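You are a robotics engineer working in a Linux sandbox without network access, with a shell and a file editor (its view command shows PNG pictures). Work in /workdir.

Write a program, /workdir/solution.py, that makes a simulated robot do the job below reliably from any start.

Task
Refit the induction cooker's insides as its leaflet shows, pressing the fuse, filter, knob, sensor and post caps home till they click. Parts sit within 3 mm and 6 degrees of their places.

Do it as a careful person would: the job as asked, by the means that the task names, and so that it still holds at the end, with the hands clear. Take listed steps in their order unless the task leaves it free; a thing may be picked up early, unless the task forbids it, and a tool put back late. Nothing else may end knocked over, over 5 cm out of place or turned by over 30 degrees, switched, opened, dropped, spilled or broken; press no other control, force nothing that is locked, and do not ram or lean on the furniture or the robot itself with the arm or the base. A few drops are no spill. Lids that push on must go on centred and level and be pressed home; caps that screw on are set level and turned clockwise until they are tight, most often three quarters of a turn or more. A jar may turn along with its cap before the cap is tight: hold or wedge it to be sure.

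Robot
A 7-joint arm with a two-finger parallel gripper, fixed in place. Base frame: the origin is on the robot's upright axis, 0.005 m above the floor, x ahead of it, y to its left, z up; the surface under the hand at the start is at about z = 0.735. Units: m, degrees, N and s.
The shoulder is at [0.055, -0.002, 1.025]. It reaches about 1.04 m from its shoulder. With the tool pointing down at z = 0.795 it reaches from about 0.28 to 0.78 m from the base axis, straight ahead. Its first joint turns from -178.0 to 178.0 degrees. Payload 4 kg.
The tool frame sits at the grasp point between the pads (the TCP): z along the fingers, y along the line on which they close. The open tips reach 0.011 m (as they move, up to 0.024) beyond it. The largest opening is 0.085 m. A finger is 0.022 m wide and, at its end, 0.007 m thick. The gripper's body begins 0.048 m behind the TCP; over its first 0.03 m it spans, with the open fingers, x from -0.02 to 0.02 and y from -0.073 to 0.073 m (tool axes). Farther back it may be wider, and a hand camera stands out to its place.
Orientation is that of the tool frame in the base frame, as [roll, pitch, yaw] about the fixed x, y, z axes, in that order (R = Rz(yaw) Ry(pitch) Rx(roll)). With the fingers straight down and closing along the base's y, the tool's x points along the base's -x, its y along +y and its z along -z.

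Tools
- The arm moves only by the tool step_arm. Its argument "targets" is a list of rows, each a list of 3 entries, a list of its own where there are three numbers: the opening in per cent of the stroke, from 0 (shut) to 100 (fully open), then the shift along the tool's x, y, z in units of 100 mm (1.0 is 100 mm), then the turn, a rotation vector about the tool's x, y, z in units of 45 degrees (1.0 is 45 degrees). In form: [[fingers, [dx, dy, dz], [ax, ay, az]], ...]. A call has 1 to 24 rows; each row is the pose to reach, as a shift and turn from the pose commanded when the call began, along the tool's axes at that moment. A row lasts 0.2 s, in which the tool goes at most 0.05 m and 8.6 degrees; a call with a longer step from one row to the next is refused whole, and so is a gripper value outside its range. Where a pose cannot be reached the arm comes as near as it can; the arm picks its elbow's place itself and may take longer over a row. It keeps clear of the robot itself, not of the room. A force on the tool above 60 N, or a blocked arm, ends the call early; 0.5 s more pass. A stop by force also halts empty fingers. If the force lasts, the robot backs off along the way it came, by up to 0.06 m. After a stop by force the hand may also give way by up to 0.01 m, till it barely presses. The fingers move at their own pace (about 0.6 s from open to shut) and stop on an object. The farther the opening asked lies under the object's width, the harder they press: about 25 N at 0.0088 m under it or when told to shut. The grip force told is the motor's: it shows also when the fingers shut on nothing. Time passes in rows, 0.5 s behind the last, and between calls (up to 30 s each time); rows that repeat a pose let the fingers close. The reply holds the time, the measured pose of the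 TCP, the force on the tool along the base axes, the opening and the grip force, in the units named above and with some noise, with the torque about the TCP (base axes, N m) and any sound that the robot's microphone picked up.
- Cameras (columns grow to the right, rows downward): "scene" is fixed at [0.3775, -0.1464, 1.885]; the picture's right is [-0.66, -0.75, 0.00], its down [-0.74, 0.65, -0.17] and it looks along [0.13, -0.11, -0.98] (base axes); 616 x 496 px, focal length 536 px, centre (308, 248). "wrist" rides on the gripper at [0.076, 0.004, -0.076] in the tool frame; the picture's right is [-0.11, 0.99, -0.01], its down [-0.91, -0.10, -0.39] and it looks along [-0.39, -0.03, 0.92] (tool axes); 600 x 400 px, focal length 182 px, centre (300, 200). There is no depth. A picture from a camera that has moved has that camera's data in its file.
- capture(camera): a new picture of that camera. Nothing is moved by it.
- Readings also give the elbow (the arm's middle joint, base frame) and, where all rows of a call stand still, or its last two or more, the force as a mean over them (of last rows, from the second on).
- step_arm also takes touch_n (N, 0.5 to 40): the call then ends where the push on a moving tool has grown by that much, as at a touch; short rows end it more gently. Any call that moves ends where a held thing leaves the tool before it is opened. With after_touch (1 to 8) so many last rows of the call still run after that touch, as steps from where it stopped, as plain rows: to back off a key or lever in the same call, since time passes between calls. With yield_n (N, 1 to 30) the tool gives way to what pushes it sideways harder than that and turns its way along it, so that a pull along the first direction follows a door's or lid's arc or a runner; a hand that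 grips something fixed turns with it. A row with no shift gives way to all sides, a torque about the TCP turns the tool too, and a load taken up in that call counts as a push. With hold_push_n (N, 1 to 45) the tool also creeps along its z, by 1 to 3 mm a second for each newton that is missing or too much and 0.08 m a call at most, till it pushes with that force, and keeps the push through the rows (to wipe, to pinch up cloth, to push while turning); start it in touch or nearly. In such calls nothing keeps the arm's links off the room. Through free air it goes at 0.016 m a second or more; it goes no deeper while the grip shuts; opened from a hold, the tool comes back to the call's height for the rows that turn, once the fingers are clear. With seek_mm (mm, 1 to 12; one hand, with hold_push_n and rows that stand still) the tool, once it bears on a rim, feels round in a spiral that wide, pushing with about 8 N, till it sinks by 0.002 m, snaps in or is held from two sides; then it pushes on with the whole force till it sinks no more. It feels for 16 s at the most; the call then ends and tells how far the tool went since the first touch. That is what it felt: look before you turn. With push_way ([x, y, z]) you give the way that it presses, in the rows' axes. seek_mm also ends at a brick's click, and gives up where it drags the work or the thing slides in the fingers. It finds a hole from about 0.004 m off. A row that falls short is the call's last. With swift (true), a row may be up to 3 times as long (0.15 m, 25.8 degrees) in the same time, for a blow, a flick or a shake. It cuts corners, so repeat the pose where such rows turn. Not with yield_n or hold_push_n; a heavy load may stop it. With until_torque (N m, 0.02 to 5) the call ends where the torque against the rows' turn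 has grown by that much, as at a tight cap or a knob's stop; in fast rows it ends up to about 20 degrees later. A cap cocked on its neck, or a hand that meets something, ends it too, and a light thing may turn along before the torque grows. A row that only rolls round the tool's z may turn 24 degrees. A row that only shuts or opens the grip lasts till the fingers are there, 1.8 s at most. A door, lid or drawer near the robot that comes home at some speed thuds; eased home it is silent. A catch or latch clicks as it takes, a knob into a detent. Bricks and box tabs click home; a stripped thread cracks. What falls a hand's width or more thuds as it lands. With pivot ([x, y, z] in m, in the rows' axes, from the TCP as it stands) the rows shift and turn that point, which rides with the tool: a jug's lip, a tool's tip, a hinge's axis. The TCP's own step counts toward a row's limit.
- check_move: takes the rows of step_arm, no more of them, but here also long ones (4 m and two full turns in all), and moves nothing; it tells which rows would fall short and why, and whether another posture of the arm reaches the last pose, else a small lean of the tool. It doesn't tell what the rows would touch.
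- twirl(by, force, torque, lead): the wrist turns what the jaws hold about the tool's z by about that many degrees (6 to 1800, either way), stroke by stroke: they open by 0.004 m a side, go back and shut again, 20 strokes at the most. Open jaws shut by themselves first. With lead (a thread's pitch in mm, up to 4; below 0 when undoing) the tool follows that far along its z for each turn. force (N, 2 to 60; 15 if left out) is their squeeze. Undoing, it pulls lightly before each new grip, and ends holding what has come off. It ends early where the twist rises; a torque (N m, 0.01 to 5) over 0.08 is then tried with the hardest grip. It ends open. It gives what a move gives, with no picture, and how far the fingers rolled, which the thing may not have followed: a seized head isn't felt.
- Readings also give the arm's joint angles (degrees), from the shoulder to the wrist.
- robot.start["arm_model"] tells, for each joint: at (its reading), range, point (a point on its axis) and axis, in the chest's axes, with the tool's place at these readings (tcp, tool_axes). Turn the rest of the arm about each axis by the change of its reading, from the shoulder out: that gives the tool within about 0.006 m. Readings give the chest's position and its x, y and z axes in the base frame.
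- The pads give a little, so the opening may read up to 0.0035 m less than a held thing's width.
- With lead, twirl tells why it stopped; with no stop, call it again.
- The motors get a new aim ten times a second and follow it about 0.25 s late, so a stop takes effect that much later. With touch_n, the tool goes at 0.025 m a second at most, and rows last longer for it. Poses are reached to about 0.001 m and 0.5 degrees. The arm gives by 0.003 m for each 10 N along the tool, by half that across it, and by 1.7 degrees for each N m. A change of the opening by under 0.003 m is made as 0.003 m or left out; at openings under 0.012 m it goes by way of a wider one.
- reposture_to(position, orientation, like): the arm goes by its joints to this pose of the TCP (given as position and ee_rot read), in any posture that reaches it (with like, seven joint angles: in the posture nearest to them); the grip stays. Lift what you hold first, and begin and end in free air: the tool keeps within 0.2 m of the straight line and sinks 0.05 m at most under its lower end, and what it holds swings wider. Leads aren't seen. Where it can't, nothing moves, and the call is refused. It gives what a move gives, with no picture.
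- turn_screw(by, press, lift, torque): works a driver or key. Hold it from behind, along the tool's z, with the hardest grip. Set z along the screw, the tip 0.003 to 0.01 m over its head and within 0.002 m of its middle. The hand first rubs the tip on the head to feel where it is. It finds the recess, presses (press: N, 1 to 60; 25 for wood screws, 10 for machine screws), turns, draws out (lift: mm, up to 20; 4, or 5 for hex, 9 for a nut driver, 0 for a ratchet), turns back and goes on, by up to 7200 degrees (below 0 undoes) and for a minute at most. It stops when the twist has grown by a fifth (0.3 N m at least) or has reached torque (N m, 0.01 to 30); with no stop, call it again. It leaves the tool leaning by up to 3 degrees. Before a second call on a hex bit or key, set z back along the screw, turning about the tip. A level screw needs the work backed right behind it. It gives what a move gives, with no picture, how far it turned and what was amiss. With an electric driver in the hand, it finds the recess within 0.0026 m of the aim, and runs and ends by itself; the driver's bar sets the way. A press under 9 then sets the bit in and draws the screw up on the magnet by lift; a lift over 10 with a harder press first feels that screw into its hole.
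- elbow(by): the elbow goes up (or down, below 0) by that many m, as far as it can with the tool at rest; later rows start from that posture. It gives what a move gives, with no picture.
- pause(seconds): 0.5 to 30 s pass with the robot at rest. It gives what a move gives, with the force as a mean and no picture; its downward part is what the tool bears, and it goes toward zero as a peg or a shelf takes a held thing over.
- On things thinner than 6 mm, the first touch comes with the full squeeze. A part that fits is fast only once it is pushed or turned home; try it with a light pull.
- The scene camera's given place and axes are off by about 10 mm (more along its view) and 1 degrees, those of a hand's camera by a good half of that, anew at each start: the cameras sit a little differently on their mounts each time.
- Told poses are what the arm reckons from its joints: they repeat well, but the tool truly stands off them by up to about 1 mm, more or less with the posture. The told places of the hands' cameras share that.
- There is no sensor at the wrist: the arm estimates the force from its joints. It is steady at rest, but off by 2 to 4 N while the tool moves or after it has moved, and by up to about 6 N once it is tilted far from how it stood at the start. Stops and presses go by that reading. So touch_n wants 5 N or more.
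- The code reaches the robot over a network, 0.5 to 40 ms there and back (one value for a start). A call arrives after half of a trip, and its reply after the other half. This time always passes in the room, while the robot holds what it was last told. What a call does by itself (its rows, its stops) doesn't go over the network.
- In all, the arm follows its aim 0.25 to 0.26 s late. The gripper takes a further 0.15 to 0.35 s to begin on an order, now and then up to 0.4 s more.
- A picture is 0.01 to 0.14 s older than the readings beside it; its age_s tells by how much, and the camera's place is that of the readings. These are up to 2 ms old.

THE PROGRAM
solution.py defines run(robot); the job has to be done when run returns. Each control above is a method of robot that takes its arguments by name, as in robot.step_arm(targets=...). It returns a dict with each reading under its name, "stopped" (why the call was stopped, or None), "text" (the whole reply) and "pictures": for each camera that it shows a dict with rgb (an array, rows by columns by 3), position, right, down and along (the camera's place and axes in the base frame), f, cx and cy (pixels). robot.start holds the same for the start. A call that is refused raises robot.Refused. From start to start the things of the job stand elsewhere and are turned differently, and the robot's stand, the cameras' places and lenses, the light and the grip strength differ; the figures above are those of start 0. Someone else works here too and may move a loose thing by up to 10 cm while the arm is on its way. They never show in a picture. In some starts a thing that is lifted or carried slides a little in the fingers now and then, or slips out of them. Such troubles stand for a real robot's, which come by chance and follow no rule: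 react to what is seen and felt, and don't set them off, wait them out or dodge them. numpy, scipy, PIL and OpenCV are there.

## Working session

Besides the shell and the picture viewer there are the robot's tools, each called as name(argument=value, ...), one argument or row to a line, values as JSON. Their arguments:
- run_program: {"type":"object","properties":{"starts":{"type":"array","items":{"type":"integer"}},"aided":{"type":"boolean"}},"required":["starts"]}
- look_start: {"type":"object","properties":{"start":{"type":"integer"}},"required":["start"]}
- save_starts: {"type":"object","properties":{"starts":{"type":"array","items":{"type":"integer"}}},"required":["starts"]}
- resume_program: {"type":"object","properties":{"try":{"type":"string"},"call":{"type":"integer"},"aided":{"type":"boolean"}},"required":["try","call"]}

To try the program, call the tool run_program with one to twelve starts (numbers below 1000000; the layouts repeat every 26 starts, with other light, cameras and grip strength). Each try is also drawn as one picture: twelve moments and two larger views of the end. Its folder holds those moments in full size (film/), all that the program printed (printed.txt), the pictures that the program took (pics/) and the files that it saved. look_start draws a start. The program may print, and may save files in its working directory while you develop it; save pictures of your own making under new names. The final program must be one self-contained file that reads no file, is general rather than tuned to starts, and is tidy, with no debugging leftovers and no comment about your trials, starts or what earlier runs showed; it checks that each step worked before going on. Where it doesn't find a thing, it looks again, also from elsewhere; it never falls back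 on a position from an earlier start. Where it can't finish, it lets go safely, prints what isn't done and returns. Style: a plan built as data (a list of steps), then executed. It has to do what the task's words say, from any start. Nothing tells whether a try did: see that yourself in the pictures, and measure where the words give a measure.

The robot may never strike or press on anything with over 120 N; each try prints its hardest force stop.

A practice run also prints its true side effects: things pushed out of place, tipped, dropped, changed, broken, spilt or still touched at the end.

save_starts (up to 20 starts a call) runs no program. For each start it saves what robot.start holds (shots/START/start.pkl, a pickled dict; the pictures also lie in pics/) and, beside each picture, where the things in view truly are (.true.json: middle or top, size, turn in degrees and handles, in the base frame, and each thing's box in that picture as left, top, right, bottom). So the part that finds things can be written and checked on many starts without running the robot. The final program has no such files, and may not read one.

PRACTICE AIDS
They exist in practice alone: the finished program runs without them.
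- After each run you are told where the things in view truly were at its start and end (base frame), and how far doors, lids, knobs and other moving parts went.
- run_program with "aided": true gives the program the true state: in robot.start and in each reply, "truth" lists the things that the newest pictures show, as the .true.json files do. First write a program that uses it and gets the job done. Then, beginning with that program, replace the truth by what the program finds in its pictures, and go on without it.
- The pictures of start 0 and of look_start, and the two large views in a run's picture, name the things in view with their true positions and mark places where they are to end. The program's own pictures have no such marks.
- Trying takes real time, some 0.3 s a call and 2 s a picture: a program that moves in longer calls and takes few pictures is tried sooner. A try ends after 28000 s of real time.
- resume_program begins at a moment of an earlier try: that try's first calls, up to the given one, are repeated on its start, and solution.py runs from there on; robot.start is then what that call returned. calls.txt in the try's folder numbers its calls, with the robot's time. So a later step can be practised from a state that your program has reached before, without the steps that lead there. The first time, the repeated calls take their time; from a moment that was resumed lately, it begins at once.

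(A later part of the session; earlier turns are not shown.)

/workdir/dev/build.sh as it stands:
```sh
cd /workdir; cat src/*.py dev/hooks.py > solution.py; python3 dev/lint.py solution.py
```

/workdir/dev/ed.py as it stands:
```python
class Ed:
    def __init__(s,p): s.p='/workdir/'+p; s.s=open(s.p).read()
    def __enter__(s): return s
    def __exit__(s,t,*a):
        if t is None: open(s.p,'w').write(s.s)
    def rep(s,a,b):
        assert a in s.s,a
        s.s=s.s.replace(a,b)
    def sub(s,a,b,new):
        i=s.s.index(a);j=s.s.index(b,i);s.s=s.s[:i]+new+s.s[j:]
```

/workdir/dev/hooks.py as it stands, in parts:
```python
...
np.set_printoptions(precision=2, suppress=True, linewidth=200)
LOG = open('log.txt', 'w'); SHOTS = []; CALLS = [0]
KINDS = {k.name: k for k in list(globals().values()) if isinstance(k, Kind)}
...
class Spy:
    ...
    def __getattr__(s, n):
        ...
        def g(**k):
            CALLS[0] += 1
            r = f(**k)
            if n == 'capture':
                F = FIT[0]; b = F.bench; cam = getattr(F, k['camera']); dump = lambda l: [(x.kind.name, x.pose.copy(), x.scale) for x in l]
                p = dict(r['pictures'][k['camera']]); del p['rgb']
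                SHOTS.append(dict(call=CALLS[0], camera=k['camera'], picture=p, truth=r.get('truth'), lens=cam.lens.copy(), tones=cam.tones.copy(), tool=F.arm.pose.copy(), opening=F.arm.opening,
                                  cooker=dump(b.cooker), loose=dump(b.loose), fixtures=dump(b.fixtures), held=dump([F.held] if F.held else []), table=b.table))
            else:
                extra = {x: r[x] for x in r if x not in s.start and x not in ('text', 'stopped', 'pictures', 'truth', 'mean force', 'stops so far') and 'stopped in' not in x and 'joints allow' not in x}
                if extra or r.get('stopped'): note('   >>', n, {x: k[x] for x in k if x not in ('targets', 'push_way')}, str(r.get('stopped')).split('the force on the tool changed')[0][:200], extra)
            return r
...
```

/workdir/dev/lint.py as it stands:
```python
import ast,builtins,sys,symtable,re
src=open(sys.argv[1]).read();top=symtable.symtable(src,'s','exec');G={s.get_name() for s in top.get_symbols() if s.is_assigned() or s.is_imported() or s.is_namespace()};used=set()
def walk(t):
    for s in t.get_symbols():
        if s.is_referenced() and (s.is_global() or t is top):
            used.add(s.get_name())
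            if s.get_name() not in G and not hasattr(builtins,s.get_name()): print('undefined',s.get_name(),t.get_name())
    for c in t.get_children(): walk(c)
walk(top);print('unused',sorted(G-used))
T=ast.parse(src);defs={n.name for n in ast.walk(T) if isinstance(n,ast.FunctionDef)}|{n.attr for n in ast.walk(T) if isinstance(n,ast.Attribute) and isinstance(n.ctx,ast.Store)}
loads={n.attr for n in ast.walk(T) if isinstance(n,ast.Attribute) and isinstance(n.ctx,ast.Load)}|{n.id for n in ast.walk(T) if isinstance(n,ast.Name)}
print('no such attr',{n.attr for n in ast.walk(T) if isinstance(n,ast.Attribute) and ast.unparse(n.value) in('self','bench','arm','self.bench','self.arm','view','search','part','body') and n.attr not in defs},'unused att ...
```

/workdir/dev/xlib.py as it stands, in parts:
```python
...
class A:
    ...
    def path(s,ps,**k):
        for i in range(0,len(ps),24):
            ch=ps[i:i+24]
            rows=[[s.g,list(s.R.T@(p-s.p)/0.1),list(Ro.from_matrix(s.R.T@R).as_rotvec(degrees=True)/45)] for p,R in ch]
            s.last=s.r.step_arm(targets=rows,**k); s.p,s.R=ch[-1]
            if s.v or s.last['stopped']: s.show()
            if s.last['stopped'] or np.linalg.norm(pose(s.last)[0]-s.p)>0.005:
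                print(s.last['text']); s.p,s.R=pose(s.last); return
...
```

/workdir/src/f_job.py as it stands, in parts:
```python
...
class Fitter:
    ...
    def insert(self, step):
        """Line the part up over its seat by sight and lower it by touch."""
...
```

```bash
cd /workdir && head -70 runs/020_start45/log.txt | cut -c1-220; echo ......; grep -n "===== post cap" runs/020_start47/log.txt; tail -42 runs/020_start47/log.txt | cut -c1-260
```

```text
[3 4] rough [0.86 0.65] [ 431.82 -384.38  767.91] 0.930
[3 7] leaflet [0.66 0.44] [ 662.21 -600.57  875.72] 1.040
[21 12] calibration [-5.79 -1.53  0.29 -1.08  0.35 -0.01] [ 432.7  -395.71  733.15] [   0.07   -0.01 -148.84] 0.950 0.519
[24 13] scene lens [  5.5    1.27 -10.4    0.29   0.06  -0.42]
[24 16] leaflet [0.66 0.42] [ 670.11 -614.27  868.84] 1.040
[24 17] survey coil [0.89 0.48] [ 318.66 -756.72  741.51] [ 0. -0.  1.]
[24 18] survey power board [0.85 0.69] [ 748.03 -263.56  746.12] [-0.  0.  1.]
[24 25] survey display board [0.82 0.77] [ 497.8  -120.68  742.18] [-0.  0.  1.]
[24 26] survey fan [0.81 0.75] [687.08 -30.68 741.61] [ 0. -0.  1.]
[24 27] survey filter [0.86 0.78] [ 520.93 -205.08  744.46] [-0. -0.  1.]
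[24 28] survey fuse [0.83 0.72] [ 584.43 -202.92  741.71] [-0. -0.  1.]
[24 33] survey heat sink [0.61 0.7 ] [ 667.11 -178.13  744.98] [-0. -0.  1.]
[24 34] survey knob [0.91 0.83] [ 218.77 -455.47  740.18] [-0.  0.  1.]
[24 35] survey sleeve [0.7  0.79] [  10.99 -602.7   746.36] [ 0. -0.  1.]
[24 35] survey sleeve [0.65 0.81] [ 206.82 -401.68  746.36] [-0. -0.  1.]
[24 35] survey sleeve [0.72 0.73] [ 497.46 -588.12  746.36] [-0. -0.  1.]
[24 35] survey post cap [0.85 0.78] [ 235.92 -486.9   740.18] [0. 0. 1.]
[24 35] survey post cap [0.83 0.79] [ 123.36 -491.19  740.18] [-0.  0.  1.]
[24 35] survey post cap [0.82 0.74] [ 591.91 -125.03  740.18] [-0.  0.  1.]
[24 36] survey heat sensor [0.8  0.75] [ 290.16 -479.33  741.7 ] [-0.  0.  1.]
[24 36] ===== power board
[29 36] inspect [1.47 0.85 0.61] [-0.44  0.61  0.05] [-0. -0.  1.]
[29 36] hold 33.585 1 ((np.float64(49.40934329033778), 12), array([-21.76, 726.34, 762.65,  43.85,   8.31,  -8.65]))
[32 36] track [ 747.44 -262.49  746.2 ] 0.630
[35 36] track [ 747.48 -262.61  746.25] 0.607
[38 36] track [ 747.56 -262.57  746.33] 0.530
[39 36] width 49.300 49.409
[46 37] held 0.446 0.228 0.509 0.569 49.300 (array([-0.6 , -0.01,  0.03]), 0)
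[46 37] cooker [0.33 0.58 0.07] 0.024 0.765
[49 37] held 0.041 0.367 0.458 0.569 49.300 (array([-0.57,  0.2 , -0.29]), 0)
[49 37] cooker [ 0.09 -0.34  0.06] 0.010 0.765
[52 37]    >> step_arm {'touch_n': 8} stopped in row 15:  {}
[53 37] lowered [ 0.33 -0.07  0.23] 3.400
[57 37] cooker [-0.02  0.   -0.14] 0.004 0.764
[57 37] seated [ 0.   -0.06  0.2 ] 0.882 0.760 0.543 0.541
[57 37] ===== heat sink
[62 38] inspect [0.94 0.34 0.61] [-0.93 -0.21 -0.  ] [-0. -0.  1.]
[62 40] inspect [0.94 0.34 0.61] [-0.93 -0.21 -0.  ] [-0. -0.  1.]
[62 40] TROUBLE the heat sink is not where it was seen
[85 75] survey heat sink [0.72 0.36] [516.59 -93.6  744.98] [-0.  0.  1.]
[88 75] inspect [0.4  0.35 0.05] [-13.84  41.33  -0.  ] [-0.  0.  1.]
[88 78] inspect [0.72 0.65 0.07] [-24.29 -92.58   0.  ] [-0. -0.  1.]
[88 78] TROUBLE the heat sink is not where it was seen
[92 78] cooker [-0.32 -0.32  0.13] -0.018 0.655
[133 146] survey heat sink [0.7  0.45] [ 281.49 -706.78  744.98] [ 0. -0.  1.]
[137 147] inspect [0.49 0.41 0.08] [-40.19  -5.52  -0.  ] [ 0. -0.  1.]
[137 150] inspect [0.54 0.47 0.07] [-54.84 -30.07  -0.  ] [ 0. -0.  1.]
[137 150] TROUBLE the heat sink is not where it was seen
[140 150] cooker [-0.02  0.02  0.06] 0.008 0.655
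[181 230] survey heat sink [0.24 0.77] [ 807.97 -459.26  750.2 ] [ 0.  1. -0.]
[185 231] inspect [1.04 0.41 0.71] [ 0.15 -5.18 -5.23] [-0.  0. -1.]
[185 236] inspect [1.04 0.41 0.71] [ 0.15 -5.18 -5.23] [-0.  0. -1.]
[188 240] hold inf 24 False
[188 240] hold inf 24 False
[188 240] hold inf 24 False
[188 240] hold inf 24 False
[188 244] hold inf 24 False
[188 244] hold inf 24 False
[188 244] hold inf 24 False
[188 244] hold inf 24 False
[188 244] hold inf 24 False
[188 245] hold inf 48 False
[188 246] hold inf 48 False
[188 247] hold inf 48 False
[188 247] TROUBLE the hand cannot get at the heat sink
[191 247] cooker [0.   0.02 0.02] -0.011 0.656
[232 315] survey heat sink [0.55 0.56] [  21.19 -628.31  744.98] [-0. -0.  1.]
[236 316] inspect [0.41 0.33 0.08] [-8.91 20.88  0.  ] [ 0. -0.  1.]
[236 319] inspect [0.41 0.33 0.08] [-8.91 20.88  0.  ] [ 0. -0.  1.]
[236 319] TROUBLE the heat sink is not where it was seen
......
227:[466 66] ===== post cap
[503 74]    >> step_arm {} None {'out of reach, approached as far as the arm can': 'row 8 (row 8: joint 7 at its end (1 is at the shoulder); short by 0.006 m and 9.0 degrees)'}
[503 74] TROUBLE the arm was stopped on its way (None)
[507 74] cooker [-0.09 -0.05  0.08] -0.006 0.484
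[507 74] seated [ 0.01 -0.01 -0.03] 1.795 0.082 0.074 0.020
[508 74]    >> step_arm {} None {'out of reach, approached as far as the arm can': 'row 7 (row 7: joint 7 at its end (1 is at the shoulder); short by 0.004 m and 5.0 degrees)'}
[508 74] TROUBLE the arm was stopped on its way (None)
[512 74] cooker [0.04 0.03 0.05] -0.006 0.482
[512 74] seated [ 0.01 -0.01 -0.09] 1.688 0.066 0.102 0.021
[513 74]    >> step_arm {} None {'out of reach, approached as far as the arm can': 'row 8 (row 8: joint 7 at its end (1 is at the shoulder); short by 0.007 m and 9.0 degrees)'}
[513 74] TROUBLE the arm was stopped on its way (None)
[517 75] cooker [ 0.13 -0.08 -0.19] -0.021 0.480
[517 75] seated [ 0.02 -0.02 -0.15] 1.483 0.107 0.143 0.025
[518 75]    >> step_arm {} None {'out of reach, approached as far as the arm can': 'row 8 (row 8: joint 7 at its end (1 is at the shoulder); short by 0.006 m and 9.0 degrees)'}
[518 75] TROUBLE the arm was stopped on its way (None)
[522 75] cooker [-0.04  0.06 -0.17] 0.001 0.481
[522 75] seated [ 0.   -0.01 -0.04] 2.415 0.081 0.136 0.018
[523 75]    >> step_arm {} None {'out of reach, approached as far as the arm can': 'row 7 (row 7: joint 7 at its end (1 is at the shoulder); short by 0.004 m and 5.0 degrees)'}
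[523 75] TROUBLE the arm was stopped on its way (None)
[527 75] cooker [ 0.04 -0.16  0.14] -0.009 0.477
[527 75] seated [0.   0.   0.04] 1.744 0.081 0.094 0.038
[528 76]    >> step_arm {} None {'out of reach, approached as far as the arm can': 'row 8 (row 8: joint 7 at its end (1 is at the shoulder); short by 0.006 m and 9.0 degrees)'}
[528 76] TROUBLE the arm was stopped on its way (None)
[532 76] cooker [-0.08  0.    0.17] -0.006 0.481
[532 76] seated [ 0.   -0.   -0.01] 3.673 0.109 0.130 0.012
[533 76]    >> step_arm {} None {'out of reach, approached as far as the arm can': 'row 7 (row 7: joint 7 at its end (1 is at the shoulder); short by 0.004 m and 5.0 degrees)'}
[533 76] TROUBLE the arm was stopped on its way (None)
[537 76] cooker [ 0.09  0.23 -0.07] 0.022 0.478
[537 76] seated [ 0.   -0.   -0.01] 3.908 0.082 0.119 0.019
[538 76]    >> step_arm {} None {'out of reach, approached as far as the arm can': 'row 7 (row 7: joint 7 at its end (1 is at the shoulder); short by 0.004 m and 5.0 degrees)'}
[538 76] TROUBLE the arm was stopped on its way (None)
[542 76] cooker [-0.06 -0.   -0.17] -0.021 0.487
[542 77] seated [ 0.   -0.02 -0.06] 1.757 0.035 0.164 0.011
[543 77]    >> step_arm {} None {'out of reach, approached as far as the arm can': 'row 8 (row 8: joint 7 at its end (1 is at the shoulder); short by 0.007 m and 9.0 degrees)'}
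[543 77] TROUBLE the arm was stopped on its way (None)
[547 77] cooker [-0.01 -0.21  0.18] 0.012 0.474
[547 77] seated [ 0.01 -0.02 -0.06] 3.707 0.110 0.136 0.019
[548 77]    >> step_arm {} None {'out of reach, approached as far as the arm can': 'row 8 (row 8: joint 7 at its end (1 is at the shoulder); short by 0.007 m and 9.0 degrees)'}
[548 77] TROUBLE the arm was stopped on its way (None)
[552 77] cooker [-0.03  0.2  -0.14] 0.004 0.485
[552 77] seated [0.   0.   0.01] 3.882 0.064 0.137 0.019
[553 77]    >> step_arm {} None {'out of reach, approached as far as the arm can': 'row 7 (row 7: joint 7 at its end (1 is at the shoulder); short by 0.004 m and 5.0 degrees)'}
[553 77] TROUBLE the arm was stopped on its way (None)
```

```bash
cd /workdir && tail -70 runs/020_start47/calls.txt | cut -c1-200 | head -40; cat dev/show.py dev/ov.py dev/ovf.py
```

```text
487 682.4 s pause
488 687.7 s step_arm
489 690.4 s step_arm
490 690.4 s capture
491 701.5 s step_arm
492 705.8 s step_arm
493 707.5 s step_arm
494 708.5 s pause
495 713.4 s step_arm
496 714.4 s pause
497 715.7 s step_arm
498 717.2 s step_arm
499 718.5 s step_arm
500 720.8 s step_arm
501 721.8 s pause
502 721.8 s capture
503 724.6 s step_arm
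504 725.6 s pause
505 727.3 s step_arm
506 728.3 s pause
507 728.3 s capture
508 730.6 s step_arm
509 731.6 s pause
510 733.3 s step_arm
511 734.3 s pause
512 734.3 s capture
513 736.8 s step_arm
514 737.8 s pause
515 739.5 s step_arm
516 740.5 s pause
517 740.5 s capture
518 743.0 s step_arm
519 744.0 s pause
520 745.7 s step_arm
521 746.7 s pause
522 746.7 s capture
523 749.0 s step_arm
524 750.0 s pause
525 751.7 s step_arm
526 752.7 s pause
exec(open('/workdir/dev/common.py').read())
# show.py run first last [cols] [scale]
S=[s for s in load_shots(sys.argv[1]) if int(sys.argv[2])<=s['call']<=int(sys.argv[3])];ims=[];sc=float(sys.argv[5]) if len(sys.argv)>5 else 1
for s in S:
    im=cv2.imread(s['file']);im=cv2.resize(im[::-1,::-1] if s['camera']=='wrist' else im,(int(600*sc),int(400*sc)),interpolation=cv2.INTER_AREA if sc<=1 else cv2.INTER_CUBIC);cv2.putText(im,str(s['call']),(5,15),0,.5,(0,255,255));ims.append(im)
sheet(ims,int(sys.argv[4]) if len(sys.argv)>4 else 3)
exec(open('/workdir/dev/common.py').read())
# ov.py run half target call...   (target: held or kind name; overlays all bodies)
S={s['call']:s for s in load_shots(sys.argv[1])};ims=[]
for c in map(int,sys.argv[4:]):
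    s=S[min(S,key=lambda k:abs(k-c))];v=shot_view(s);B=shot_bodies(s,'held','loose','cooker','fixtures')
    t=B[0] if sys.argv[3]=='held' else min((b for b in B if b.kind.name==sys.argv[3]),key=lambda b:norm(b.middle-s['tool'][:3,3]))
    im0=draw(v,t,Outline(t,v,B,1e5),half=float(sys.argv[2]));im=im0.copy()
    for b in B+[v.hand]*bool(v.hand):
        d=draw(v,b,Outline(b,v,[x for x in B if x is not b]),half=float(sys.argv[2]),c=t.middle);m=(d!=im0).any(2);im[m]=(255,0,255) if b is t else (0,255,255)
    ims+=[im0,im];print([(o['name'],o['centre'],o['yaw'],o['tilt']) for o in s['truth'] or [] if TRUE.get(o['name']) is t.kind],t.middle)
sheet(ims,4)
exec(open('/workdir/dev/common.py').read())
# ovf.py run call... : whole pictures with all overlays
S={s['call']:s for s in load_shots(sys.argv[1])};ims=[];K=1.5
for c in map(int,sys.argv[2:]):
    s=S[min(S,key=lambda k:abs(k-c))];v=shot_view(s);B=shot_bodies(s,'held','loose','cooker','fixtures')
    im=cv2.resize((255*(v.rgb[:,:,::-1]/255)**.7).astype(np.uint8),None,fx=K,fy=K,interpolation=cv2.INTER_CUBIC)
    for b in B:
        o=Outline(b,v,[x for x in B if x is not b],3)
        for u in (project(v.camera()@b.frame,o.points)+.5)*K: im[int(u[1]),int(u[0])]=(255,0,255) if s['held'] and b is B[0] else (0,255,255)
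    im=im[::-1,::-1].copy() if s['camera']=='wrist' else cv2.resize(im,(900,600));cv2.putText(im,str(s['call']),(5,15),0,.5,(0,255,255));ims.append(im)
    if s['held']: print([(o['name'],o['centre'],o['yaw'],o['tilt']) for o in s['truth'] or [] if TRUE.get(o['name']) is B[0].kind],B[0].middle,heading(B[0].pose[:,0]))
sheet(ims,2)
```

```bash
cd /workdir && export OMP_NUM_THREADS=1 && sed -n 227,250p runs/020_start47/log.txt | cut -c1-260; python3 dev/ov.py runs/020_start45 70 "heat sink" 62 24 && cp v/a.png v/b.png; python3 dev/show.py runs/020_start47 480 507 3
```

```text
[466 66] ===== post cap
[470 66] inspect [1.28 0.84 0.44] [-1.27 -0.86 -0.  ] [-0. -0.  1.]
[470 67] hold 23.998 24 ((np.float64(17.05790510684397), 0), array([-89.34, 630.71, 763.36,   2.34,   0.  ,  -0.  ]))
[474 67] track [  66.75 -630.71  743.76] 0.599
[477 67] track [  67.11 -630.66  743.75] 0.502
[480 67] track [  67.21 -630.7   743.75] 0.305
[481 67] width 17.200 17.058
[486 68]    >> step_arm {} None {'out of reach, approached as far as the arm can': 'row 17 (row 17: joint 7 at its end (1 is at the shoulder); short by 0.015 m and 3.0 degrees)'}
[486 68] TROUBLE the arm was stopped on its way (None)
[490 73] aside [-31.32 538.43 762.6    1.02  -0.3    0.19] [0. 0. 1.]
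[495 73]    >> step_arm {'touch_n': 8} stopped in row 22:  {}
[496 73] lowered [ 0.11  0.15 -0.  ] 0.600
[502 74] cooker [-0.54  0.05 -0.09] 0.017 0.477
[502 74] seated [ 0.   -0.   -0.01] 2.033 0.131 0.120 0.017
[503 74]    >> step_arm {} None {'out of reach, approached as far as the arm can': 'row 8 (row 8: joint 7 at its end (1 is at the shoulder); short by 0.006 m and 9.0 degrees)'}
[503 74] TROUBLE the arm was stopped on its way (None)
[507 74] cooker [-0.09 -0.05  0.08] -0.006 0.484
[507 74] seated [ 0.01 -0.01 -0.03] 1.795 0.082 0.074 0.020
[508 74]    >> step_arm {} None {'out of reach, approached as far as the arm can': 'row 7 (row 7: joint 7 at its end (1 is at the shoulder); short by 0.004 m and 5.0 degrees)'}
[508 74] TROUBLE the arm was stopped on its way (None)
[512 74] cooker [0.04 0.03 0.05] -0.006 0.482
[512 74] seated [ 0.01 -0.01 -0.09] 1.688 0.066 0.102 0.021
[513 74]    >> step_arm {} None {'out of reach, approached as far as the arm can': 'row 8 (row 8: joint 7 at its end (1 is at the shoulder); short by 0.007 m and 9.0 degrees)'}
[513 74] TROUBLE the arm was stopped on its way (None)
[('heat sink', [0.666, -0.177, 0.745], -171.0, 0)] [ 667.11 -178.13  744.98]Traceback (most recent call last):
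  File "/workdir/dev/ov.py", line 6, in <module>
    t=B[0] if sys.argv[3]=='held' else min((b for b in B if b.kind.name==sys.argv[3]),key=lambda b:norm(b.middle-s['tool'][:3,3]))
                                       ~~~^^^^^^^^^^^^^^^^^^^^^^^^^^^^^^^^^^^^^^^^^^^^^^^^^^^^^^^^^^^^^^^^^^^^^^^^^^^^^^^^^^^^^^^^
ValueError: min() iterable argument is empty
```

View /workdir/v/b.png

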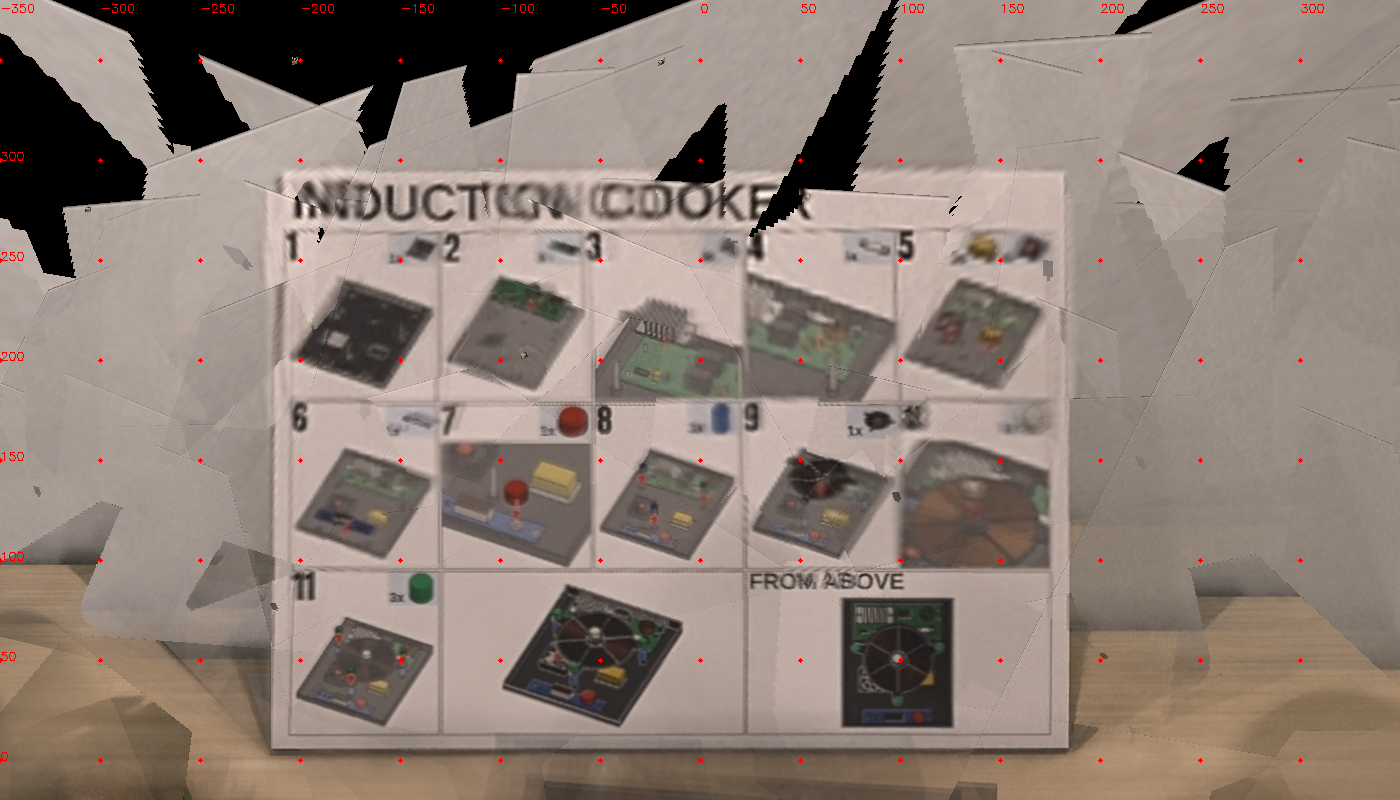

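View /workdir/v/a.png

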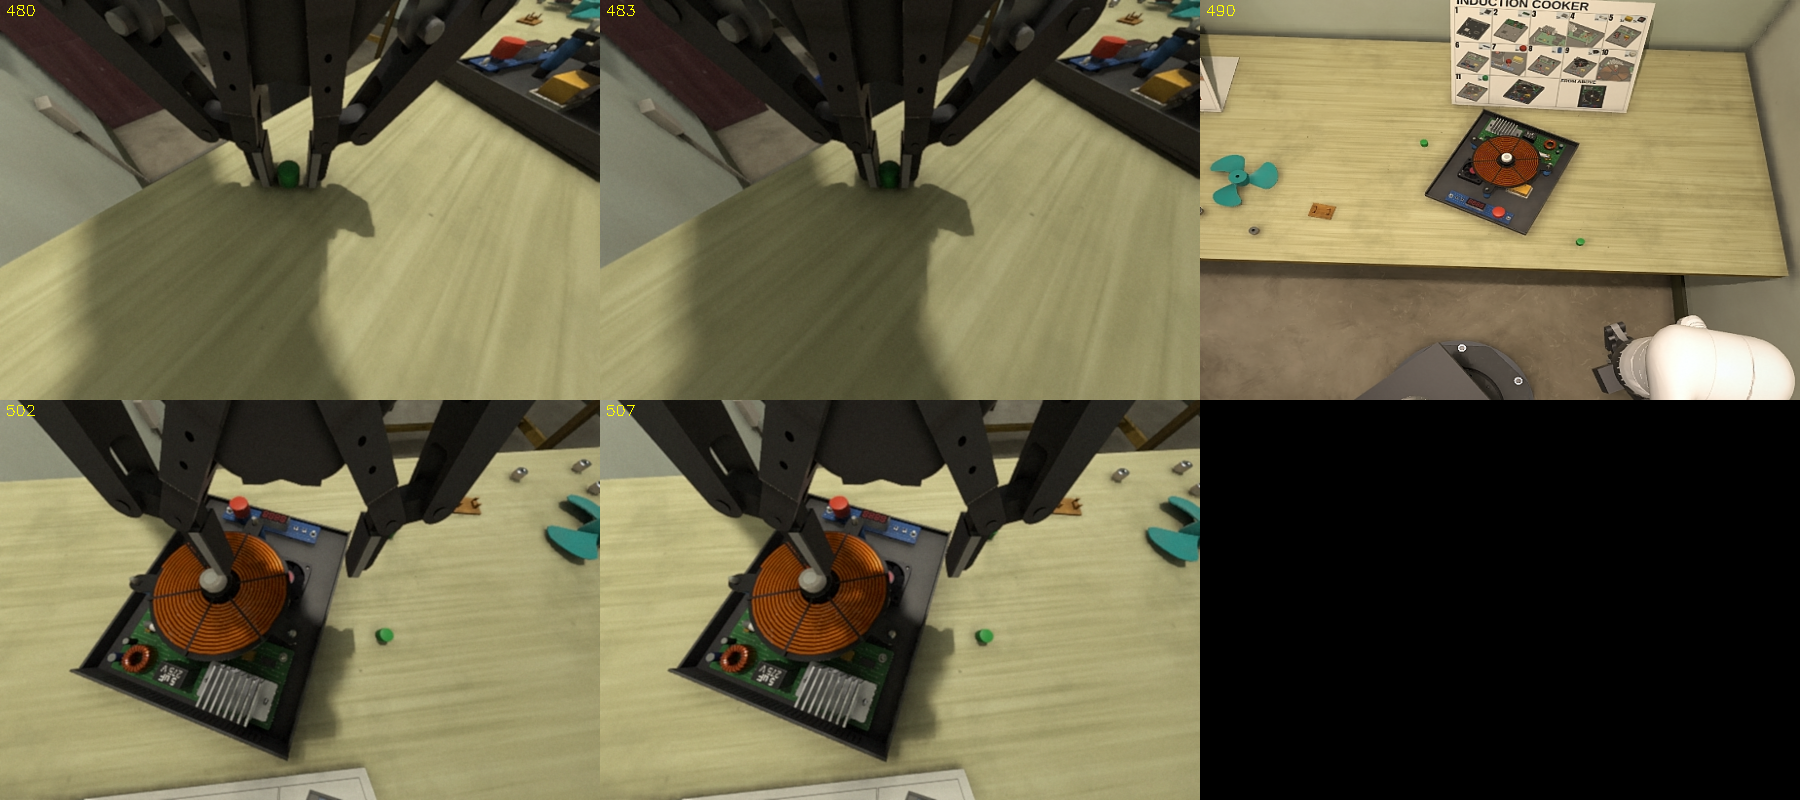

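```bash
cd /workdir && export OMP_NUM_THREADS=1 && cat > solution.py <<'E'
def run(robot):
    print(robot.start['joint angles'], robot.start['elbow'], robot.start['position'], robot.start['ee_rot'])
E
python3 - <<'E'
import pickle
st=pickle.load(open('/workdir/shots/0/start.pkl','rb'))
print(st['arm_model'])
E
python3 dev/ov.py runs/020_start45 70 "heat sink" 62
```

```text
{'at': [-64.18, 16.51, 2.0, 96.52, -0.62, 66.96, -113.61], 'range': [[-175.0, 175.0], [-126.0, 126.0], [-175.0, 175.0], [2.0, 145.0], [-175.0, 175.0], [-117.0, 117.0], [-175.0, 175.0]], 'point': [[0.06, 0.0, -0.1284], [0.0552, -0.0023, 0.0], [0.0755, -0.0589, 0.2017], [0.1073, -0.1102, 0.4034], [0.1901, -0.2833, 0.3218], [0.2294, -0.3725, 0.2804], [0.2296, -0.3725, 0.1129]], 'axis': [[0.0, 0.0, 1.0], [0.9002, 0.4355, 0.0], [-0.1237, 0.2558, -0.9588], [0.9142, 0.4051, -0.0099], [-0.3693, 0.843, 0.3911], [0.9159, 0.4013, 0.0], [-0.0001, 0.0003, 1.0]], 'slides': [False, False, False, False, False, False, False], 'tcp': [0.2296, -0.3725, -0.0291], 'tool_axes': [[-1.0, -0.0008, -0.0001], [-0.0008, 1.0, -0.0003], [0.0001, -0.0003, -1.0]]}
[('heat sink', [0.666, -0.177, 0.745], -171.0, 0)] [ 667.11 -178.13  744.98]
```

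resume_program(
  try="020_start47",
  call=507,
)

```text
start 47: the program ran to its end; ended at 728 s after 0 calls; force stops 0; side effects: none; picture: runs/021_start47/film.png
truly, at the start (base frame, m): cooker chassis middle [0.424, -0.514, 0.767], turned -156.0 degrees; power board middle [0.768, -0.318, 0.751], turned -180.0 degrees; heat sink middle [0.609, -0.221, 0.749], turned -142.0 degrees; cooling fan middle [0.506, -0.288, 0.746], turned 95.0 degrees; display board middle [0.422, -0.19, 0.746], turned -125.0 degrees; induction coil middle [0.231, -0.797, 0.746], turned -137.0 degrees; blue sleeve middle [0.009, -0.786, 0.751], turned 56.0 degrees; blue sleeve middle [0.535, -0.158, 0.751], turned -82.0 degrees; blue sleeve middle [0.123, -0.612, 0.751], turned -115.0 degrees; ceramic fuse middle [0.585, -0.133, 0.75], turned 39.0 degrees; mains filter middle [0.167, -0.591, 0.749], turned -99.0 degrees; red dial knob middle [0.057, -0.591, 0.744], turned 6.0 degrees; heat sensor middle [0.286, -0.377, 0.746], turned 39.0 degrees; green post cap middle [0.067, -0.631, 0.744], turned 72.0 degrees; green post cap middle [0.605, -0.425, 0.744], turned 69.0 degrees; green post cap middle [0.165, -0.513, 0.744], turned -112.0 degrees
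truly, at the end (base frame, m): cooker chassis middle [0.424, -0.514, 0.767], turned -156.0 degrees; power board middle [0.461, -0.597, 0.765], turned -156.0 degrees; heat sink middle [0.514, -0.59, 0.766], turned -156.0 degrees; cooling fan middle [0.46, -0.459, 0.754], turned 24.0 degrees; display board middle [0.373, -0.404, 0.761], turned -156.0 degrees; induction coil middle [0.422, -0.512, 0.793], turned -156.0 degrees; blue sleeve middle [0.389, -0.439, 0.769], turned 95.0 degrees; ceramic fuse middle [0.4, -0.607, 0.763], turned -156.0 degrees; mains filter middle [0.357, -0.505, 0.757], turned 24.0 degrees; red dial knob middle [0.331, -0.423, 0.768], turned 122.0 degrees; heat sensor middle [0.427, -0.524, 0.803], turned 48.0 degrees; green post cap middle [0.52, -0.28, 0.744], turned 129.0 degrees; green post cap middle [0.605, -0.425, 0.744], turned 69.0 degrees; cooker leaflet middle [0.595, -0.774, 0.869], turned -133.0 degrees; fuse rest middle [0.585, -0.133, 0.743], turned -141.0 degrees
[-77.2, 81.9, -99.9, 72.5, -86.5, -93.1, 136.9] [0.1389, -0.4079, 1.09] [0.4884, -0.4746, 0.8582] [180.0, -12.1, -47.7]
```

View /workdir/v/a.png

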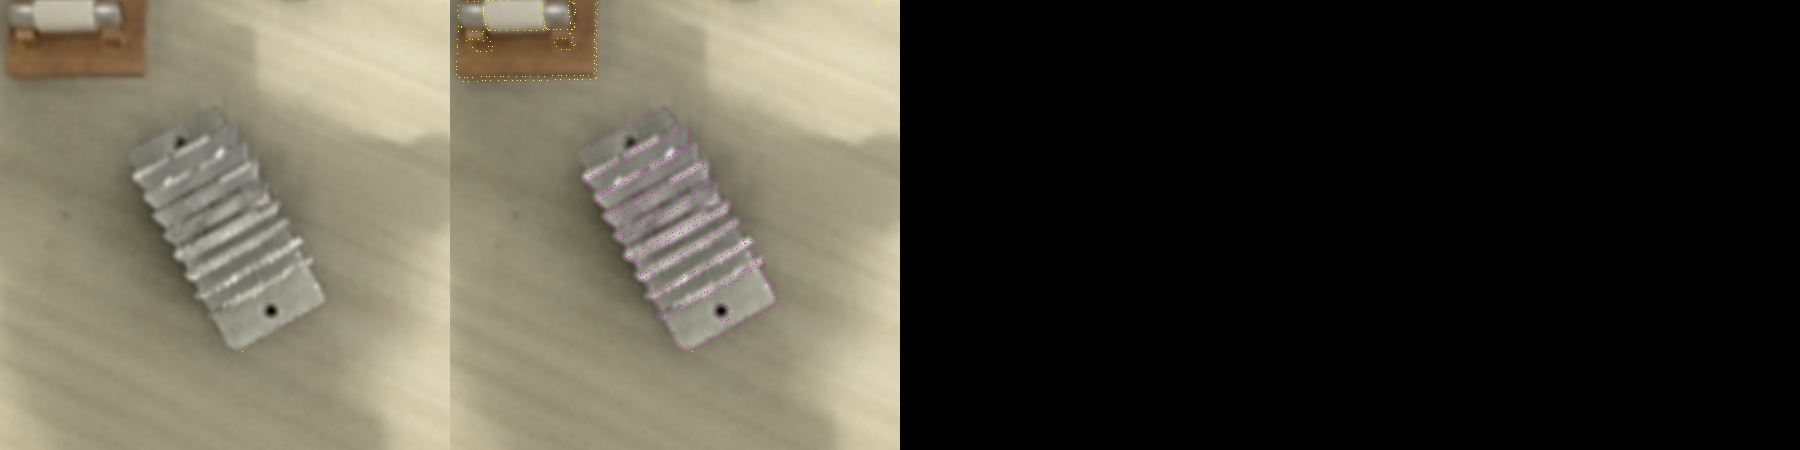

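```bash
cd /workdir && for d in runs/01[0-8]_* runs/020_*; do n=$(grep -c "left the tool" $d/log.txt 2>/dev/null); [ "$n" != 0 ] && [ -n "$n" ] && echo $d $n && awk '/=====/{s=$0} /left the tool/{print "   ",s, substr($0,1,120)}' $d/log.txt; done; 
python3 - <<'E'
import sys; sys.path.insert(0,'dev')
from ed import Ed
with Ed('dev/hooks.py') as e:
    e.rep("                if extra or r.get('stopped')","                print(CALLS[0], n, r['joint angles'], r['position'], file=JOINTS, flush=True)\n                if extra or r.get('stopped')")
    e.rep("LOG = open('log.txt', 'w');","LOG = open('log.txt', 'w'); JOINTS = open('joints.txt', 'w');")
E
sh dev/build.sh; grep -n "hold \|=====\|aside" runs/020_start47/log.txt | cut -c1-150
```

```text
runs/010_start12 3
    [395 16] ===== heat sensor [410 18]    >> step_arm {} stopped in row 9: the held thing left the tool; the commanded pose is now the measured one {}
    [395 16] ===== heat sensor [410 18] TROUBLE the arm was stopped on its way: stopped in row 9: the held thing left the tool; the commanded pose is n
    [395 16] ===== heat sensor <run_path>.Trouble: the arm was stopped on its way: stopped in row 9: the held thing left the tool; the commanded pose i
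runs/018_start1 4
    [135 46] ===== fuse [155 49]    >> step_arm {} stopped in row 14: the held thing left the tool; the commanded pose is now the measured one {
    [135 46] ===== fuse [155 49] TROUBLE the arm was stopped on its way (stopped in row 14: the held thing left the tool; the commanded pose is 
    [135 46] ===== fuse [181 53]    >> step_arm {} stopped in row 6: the held thing left the tool; the commanded pose is now the measured one {}
    [135 46] ===== fuse [181 53] TROUBLE the arm was stopped on its way (stopped in row 6: the held thing left the tool; the commanded pose is n
runs/018_start16 2
    [58 40] ===== heat sink [78 40]    >> step_arm {} stopped in row 11: the held thing left the tool; the commanded pose is now the measured one {}
    [58 40] ===== heat sink [78 40] TROUBLE the arm was stopped on its way (stopped in row 11: the held thing left the tool; the commanded pose is n
unused ['NAMES']
no such attr set() unused attr {'__getattr__'}
21:[25 35] ===== power board
23:[30 36] hold 44.481 1 ((np.float64(53.43440153951123), 18), array([-24.66, 763.91, 766.01,  24.67,   7.51, -16.36]))
36:[59 37] ===== heat sink
39:[64 40] hold 40.484 2 ((np.float64(51.37923224953003), 24), array([-21.72, 589.94, 773.5 , -30.56,  -6.1 , -10.33]))
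52:[93 41] ===== fuse
54:[98 45] hold 92.364 14 ((np.float64(9.864812591909764), 30), array([ -14.78,  537.82,  772.78, -126.83,   24.01,  -17.98]))
69:[130 45] ===== filter
71:[135 46] hold 20.506 2 ((np.float64(26.717200769755614), 0), array([-79.77, 600.22, 772.17, -19.48,  -0.  ,   0.  ]))
91:[174 47] ===== fan
93:[179 48] hold 14.325 4 ((np.float64(57.54474011947363), 0), array([-32.85, 530.58, 760.66,  37.92,  -0.  ,   0.  ]))
106:[207 49] ===== display board
108:[212 49] hold 23.921 1 ((np.float64(43.15855508960522), 12), array([-26.53, 410.08, 764.81,  -8.81,  -0.  ,  -0.  ]))
121:[240 50] ===== knob
123:[245 50] hold 12.983 24 ((np.float64(26.306166911759377), 0), array([-90.22, 591.3 , 762.95,   0.22,  -0.  ,   0.  ]))
144:[284 52] ===== sleeve
146:[289 53] hold 17.781 24 ((np.float64(16.44135431984961), 0), array([-18.34, 501.4 , 772.63,   3.34,  -0.  ,   0.  ]))
159:[318 54] ===== sleeve
161:[323 55] hold 15.074 24 ((np.float64(16.44135431984961), 0), array([-84.11, 615.44, 772.63,   3.11,  -0.  ,   0.  ]))
174:[352 56] ===== sleeve
176:[357 57] hold 36.326 24 ((np.float64(16.44135431984961), 18), array([-93.65, 784.61, 774.84,   3.65,   1.14, -17.96]))
182:[368 58] hold 20.789 24 ((np.float64(16.44135431984961), 6), array([-96.34, 708.48, 773.64,   6.34,   0.66,  -5.96]))
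195:[398 59] ===== coil
197:[403 60] hold 75.719 1 ((np.float64(32.88270863969922), 60), array([-77.44, 810.68, 767.35,   0.04,   0.04, -60.  ]))
210:[431 62] ===== heat sensor
212:[435 64] hold 28.260 24 ((np.float64(22.606862189793212), 0), array([-59.07, 439.36, 770.04,  -0.93,   0.  ,  -0.  ]))
227:[466 66] ===== post cap
229:[470 67] hold 23.998 24 ((np.float64(17.05790510684397), 0), array([-89.34, 630.71, 763.36,   2.34,   0.  ,  -0.  ]))
236:[490 73] aside [-31.32 538.43 762.6    1.02  -0.3    0.19] [0. 0. 1.]
```

run_program(
  starts=[47],
  aided=true,
)

```text
start 47: the program ran to its end; ended at 792 s after 554 calls; force stops 0; side effects: none; picture: runs/022_start47/film.png
truly, at the start (base frame, m): cooker chassis middle [0.424, -0.514, 0.767], turned -156.0 degrees; power board middle [0.768, -0.318, 0.751], turned -180.0 degrees; heat sink middle [0.609, -0.221, 0.749], turned -142.0 degrees; cooling fan middle [0.506, -0.288, 0.746], turned 95.0 degrees; display board middle [0.422, -0.19, 0.746], turned -125.0 degrees; induction coil middle [0.231, -0.797, 0.746], turned -137.0 degrees; blue sleeve middle [0.009, -0.786, 0.751], turned 56.0 degrees; blue sleeve middle [0.535, -0.158, 0.751], turned -82.0 degrees; blue sleeve middle [0.123, -0.612, 0.751], turned -115.0 degrees; ceramic fuse middle [0.585, -0.133, 0.75], turned 39.0 degrees; mains filter middle [0.167, -0.591, 0.749], turned -99.0 degrees; red dial knob middle [0.057, -0.591, 0.744], turned 6.0 degrees; heat sensor middle [0.286, -0.377, 0.746], turned 39.0 degrees; green post cap middle [0.067, -0.631, 0.744], turned 72.0 degrees; green post cap middle [0.605, -0.425, 0.744], turned 69.0 degrees; green post cap middle [0.165, -0.513, 0.744], turned -112.0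 degrees
truly, at the end (base frame, m): cooker chassis middle [0.424, -0.514, 0.767], turned -156.0 degrees; power board middle [0.461, -0.596, 0.765], turned -155.0 degrees; heat sink middle [0.514, -0.59, 0.766], turned -155.0 degrees; cooling fan middle [0.46, -0.458, 0.754], turned 24.0 degrees; display board middle [0.374, -0.405, 0.761], turned -156.0 degrees; induction coil middle [0.422, -0.511, 0.793], turned -156.0 degrees; blue sleeve middle [0.389, -0.438, 0.769], turned 98.0 degrees; blue sleeve middle [0.355, -0.582, 0.769], turned -90.0 degrees; ceramic fuse middle [0.399, -0.607, 0.763], turned -155.0 degrees; mains filter middle [0.357, -0.505, 0.757], turned 24.0 degrees; red dial knob middle [0.332, -0.424, 0.768], turned 124.0 degrees; heat sensor middle [0.427, -0.523, 0.803], turned 51.0 degrees; green post cap middle [0.52, -0.28, 0.744], turned 132.0 degrees; green post cap middle [0.605, -0.425, 0.744], turned 69.0 degrees; green post cap middle [0.165, -0.513, 0.744], turned -112.0 degrees
Mishap: the arm was stopped on its way (None).
Mishap: the arm was stopped on its way (None).
Mishap: the arm was stopped on its way (None).
Mishap: the arm was stopped on its way (None).
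Mishap: the arm was stopped on its way (None).
Mishap: the arm was stopped on its way (None).
Mishap: the arm was stopped on its way (None).
Mishap: the arm was stopped on its way (None).
Mishap: the arm was stopped on its way (None).
Mishap: the arm was stopped on its way (None).
Mishap: the arm was stopped on its way (None).
Mishap: the arm was stopped on its way (None).
Stopped, as the post cap could not be fitted. Not done: post cap, post cap, post cap.
```

```bash
cd /workdir && cat > dev/jt.py <<'E'
import sys,re,numpy as np
for d in sys.argv[1:]:
    last=None
    for l in open(d+'/joints.txt'):
        j=np.array(eval(re.search(r'\[.*?\]',l).group()))
        if last is None or abs(j-last)[[2,4]].max()>15 : print(l.strip()); last=j
E
python3 dev/jt.py runs/022_start47 | head -40; grep -n "=====" runs/022_start47/log.txt | tr '\n' ' '; awk '$1>=385 && $1<=412' runs/022_start47/joints.txt | grep -v pause
```

```text
1 reposture_to [-45.2, 16.4, 0.1, 90.0, -0.1, 73.6, 0.4] [0.3572, -0.2972, 1.0306]
2 step_arm [-79.9, 2.1, 32.1, 98.5, -1.2, 79.7, 1.9] [-0.0537, -0.309, 1.0796]
4 step_arm [-43.9, 62.3, 35.7, 27.2, -30.9, 95.0, -152.9] [0.4878, -0.5315, 0.9305]
8 step_arm [-48.3, 40.9, 20.9, 89.3, -47.3, 41.1, -107.0] [0.4311, -0.5017, 0.8701]
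11 step_arm [-40.2, 50.3, 17.1, 62.2, -14.0, 69.1, -66.9] [0.4737, -0.4558, 0.87]
14 step_arm [-55.6, 28.2, -3.1, 107.4, 2.8, 24.7, -2.1] [0.3746, -0.4178, 0.8806]
17 step_arm [-67.2, 51.6, -20.3, 61.5, 17.3, 69.2, 65.0] [0.3832, -0.5229, 0.8701]
20 step_arm [-60.9, 43.2, -26.1, 87.7, 51.6, 43.3, 105.0] [0.4398, -0.4959, 0.8708]
23 step_arm [-90.3, 15.8, -7.8, 98.0, 8.9, 58.5, 49.4] [0.0772, -0.4446, 0.9993]
24 step_arm [-99.2, 2.5, 11.4, 97.6, -0.5, 79.7, 1.0] [-0.0524, -0.3111, 1.0801]
27 step_arm [-52.5, 45.6, -12.6, 69.1, 10.7, 57.3, -6.6] [0.4988, -0.4539, 0.8892]
45 step_arm [-69.0, 73.2, -33.3, 23.2, 14.4, 84.5, 81.8] [0.4606, -0.5985, 0.8426]
62 step_arm [-28.0, 38.8, -9.2, 96.3, 11.0, 33.7, -9.3] [0.5675, -0.2052, 0.8307]
100 step_arm [-32.1, 39.0, -2.9, 102.4, -46.4, 36.4, -70.2] [0.5785, -0.1364, 0.8378]
115 step_arm [-38.2, 51.4, 3.7, 66.6, 16.9, 56.0, 8.1] [0.4969, -0.4816, 0.8459]
134 step_arm [-63.9, 67.1, -13.0, 32.0, 12.2, 81.7, 75.6] [0.3998, -0.607, 0.8361]
146 step_arm [-74.2, 38.1, 8.5, 94.9, -8.8, 35.7, 7.2] [0.1597, -0.5451, 0.8392]
163 step_arm [-67.4, 48.6, -15.4, 71.1, 13.1, 61.8, 74.8] [0.357, -0.5048, 0.8487]
190 step_arm [-31.3, 31.7, 2.0, 109.1, -1.9, 27.2, 1.7] [0.4672, -0.2624, 0.8362]
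256 step_arm [-80.1, 37.9, 15.5, 97.5, -17.0, 34.5, 14.7] [0.0591, -0.5449, 0.8353]
273 step_arm [-69.2, 40.5, -18.8, 90.9, 15.2, 51.1, 68.8] [0.3314, -0.4239, 0.8406]
300 step_arm [-20.9, 29.2, -3.0, 114.1, 3.3, 25.1, -2.6] [0.4918, -0.1448, 0.8374]
334 step_arm [-77.4, 39.8, 10.8, 92.3, -11.9, 37.0, 9.7] [0.1203, -0.5647, 0.837]
406 step_arm [-80.1, 59.2, -4.7, 85.3, -5.3, -24.3, 8.3] [0.2363, -0.7912, 0.8298]
420 step_arm [-15.5, 54.0, 24.1, 104.5, -86.2, -35.5, 24.3] [0.4289, -0.5062, 0.8432]
435 step_arm [-90.6, 30.2, -42.3, 124.5, -131.6, -27.9, 133.1] [0.263, -0.3373, 0.8396]
470 step_arm [-103.6, 58.9, -36.6, 56.7, -148.0, -73.4, 162.0] [0.0666, -0.6304, 0.8478]
484 step_arm [-84.0, 82.9, -102.1, 46.1, -86.7, -103.6, 175.2] [0.3318, -0.6017, 0.8533]
486 step_arm [-143.8, 55.3, -103.7, 90.9, -125.6, -100.7, 132.0] [-0.0041, -0.4075, 1.0235]
490 step_arm [-64.9, 69.8, -82.9, 81.4, -111.3, -86.6, 135.3] [0.5182, -0.2793, 0.8526]
501 step_arm [-77.5, 81.1, -98.0, 63.1, -93.5, -91.5, 175.4] [0.4858, -0.495, 0.8584]
553 step_arm [-163.0, 49.2, -115.2, 95.9, -135.1, -104.7, 121.9] [-0.0522, -0.3123, 1.079]
21:[25 31] ===== power board 36:[59 32] ===== heat sink 52:[93 36] ===== fuse 75:[143 41] ===== filter 97:[187 43] ===== fan 112:[220 44] ===== display board 127:[253 45] ===== knob 150:[297 48] ===== sleeve 165:[331 49] ===== sleeve 180:[365 51] ===== sleeve 195:[400 53] ===== coil 210:[433 56] ===== heat sensor 225:[465 60] ===== post cap 385 step_arm [-60.5, 38.5, 1.1, 93.1, -1.2, 30.3, 3.2] [0.3468, -0.5197, 0.851]
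386 step_arm [-53.9, 33.9, -0.7, 102.9, -0.1, 25.2, 2.6] [0.3879, -0.4361, 0.8513]
389 step_arm [-54.3, 34.6, -1.0, 103.3, -0.1, 24.1, 3.2] [0.3877, -0.4358, 0.8435]
392 step_arm [-54.2, 35.2, -1.0, 103.5, -0.1, 23.4, 3.2] [0.3881, -0.4359, 0.8385]
394 step_arm [-54.3, 38.1, -0.9, 104.8, -0.2, 19.1, 3.4] [0.387, -0.4358, 0.8111]
395 step_arm [-54.1, 40.2, -0.9, 105.2, -0.3, 16.6, 3.4] [0.3878, -0.436, 0.7934]
397 step_arm [-53.3, 40.1, -0.1, 105.4, 0.0, 16.4, 2.9] [0.3878, -0.4358, 0.7934]
398 step_arm [-53.3, 36.9, -0.1, 104.5, -0.1, 20.4, 3.0] [0.3877, -0.4357, 0.8212]
402 step_arm [-53.2, 35.1, 0.0, 103.7, -0.1, 23.0, 3.0] [0.3881, -0.4357, 0.8383]
403 step_arm [-76.7, 69.0, 6.7, 27.7, -6.9, 71.6, 2.2] [0.221, -0.7517, 0.835]
406 step_arm [-80.1, 59.2, -4.7, 85.3, -5.3, -24.3, 8.3] [0.2363, -0.7912, 0.8298]
409 step_arm [-80.8, 63.4, -5.5, 84.5, -3.4, -27.6, 7.8] [0.2356, -0.7912, 0.7939]
412 step_arm [-80.7, 66.7, -5.4, 83.7, -2.8, -30.7, 7.4] [0.236, -0.7912, 0.7677]
```

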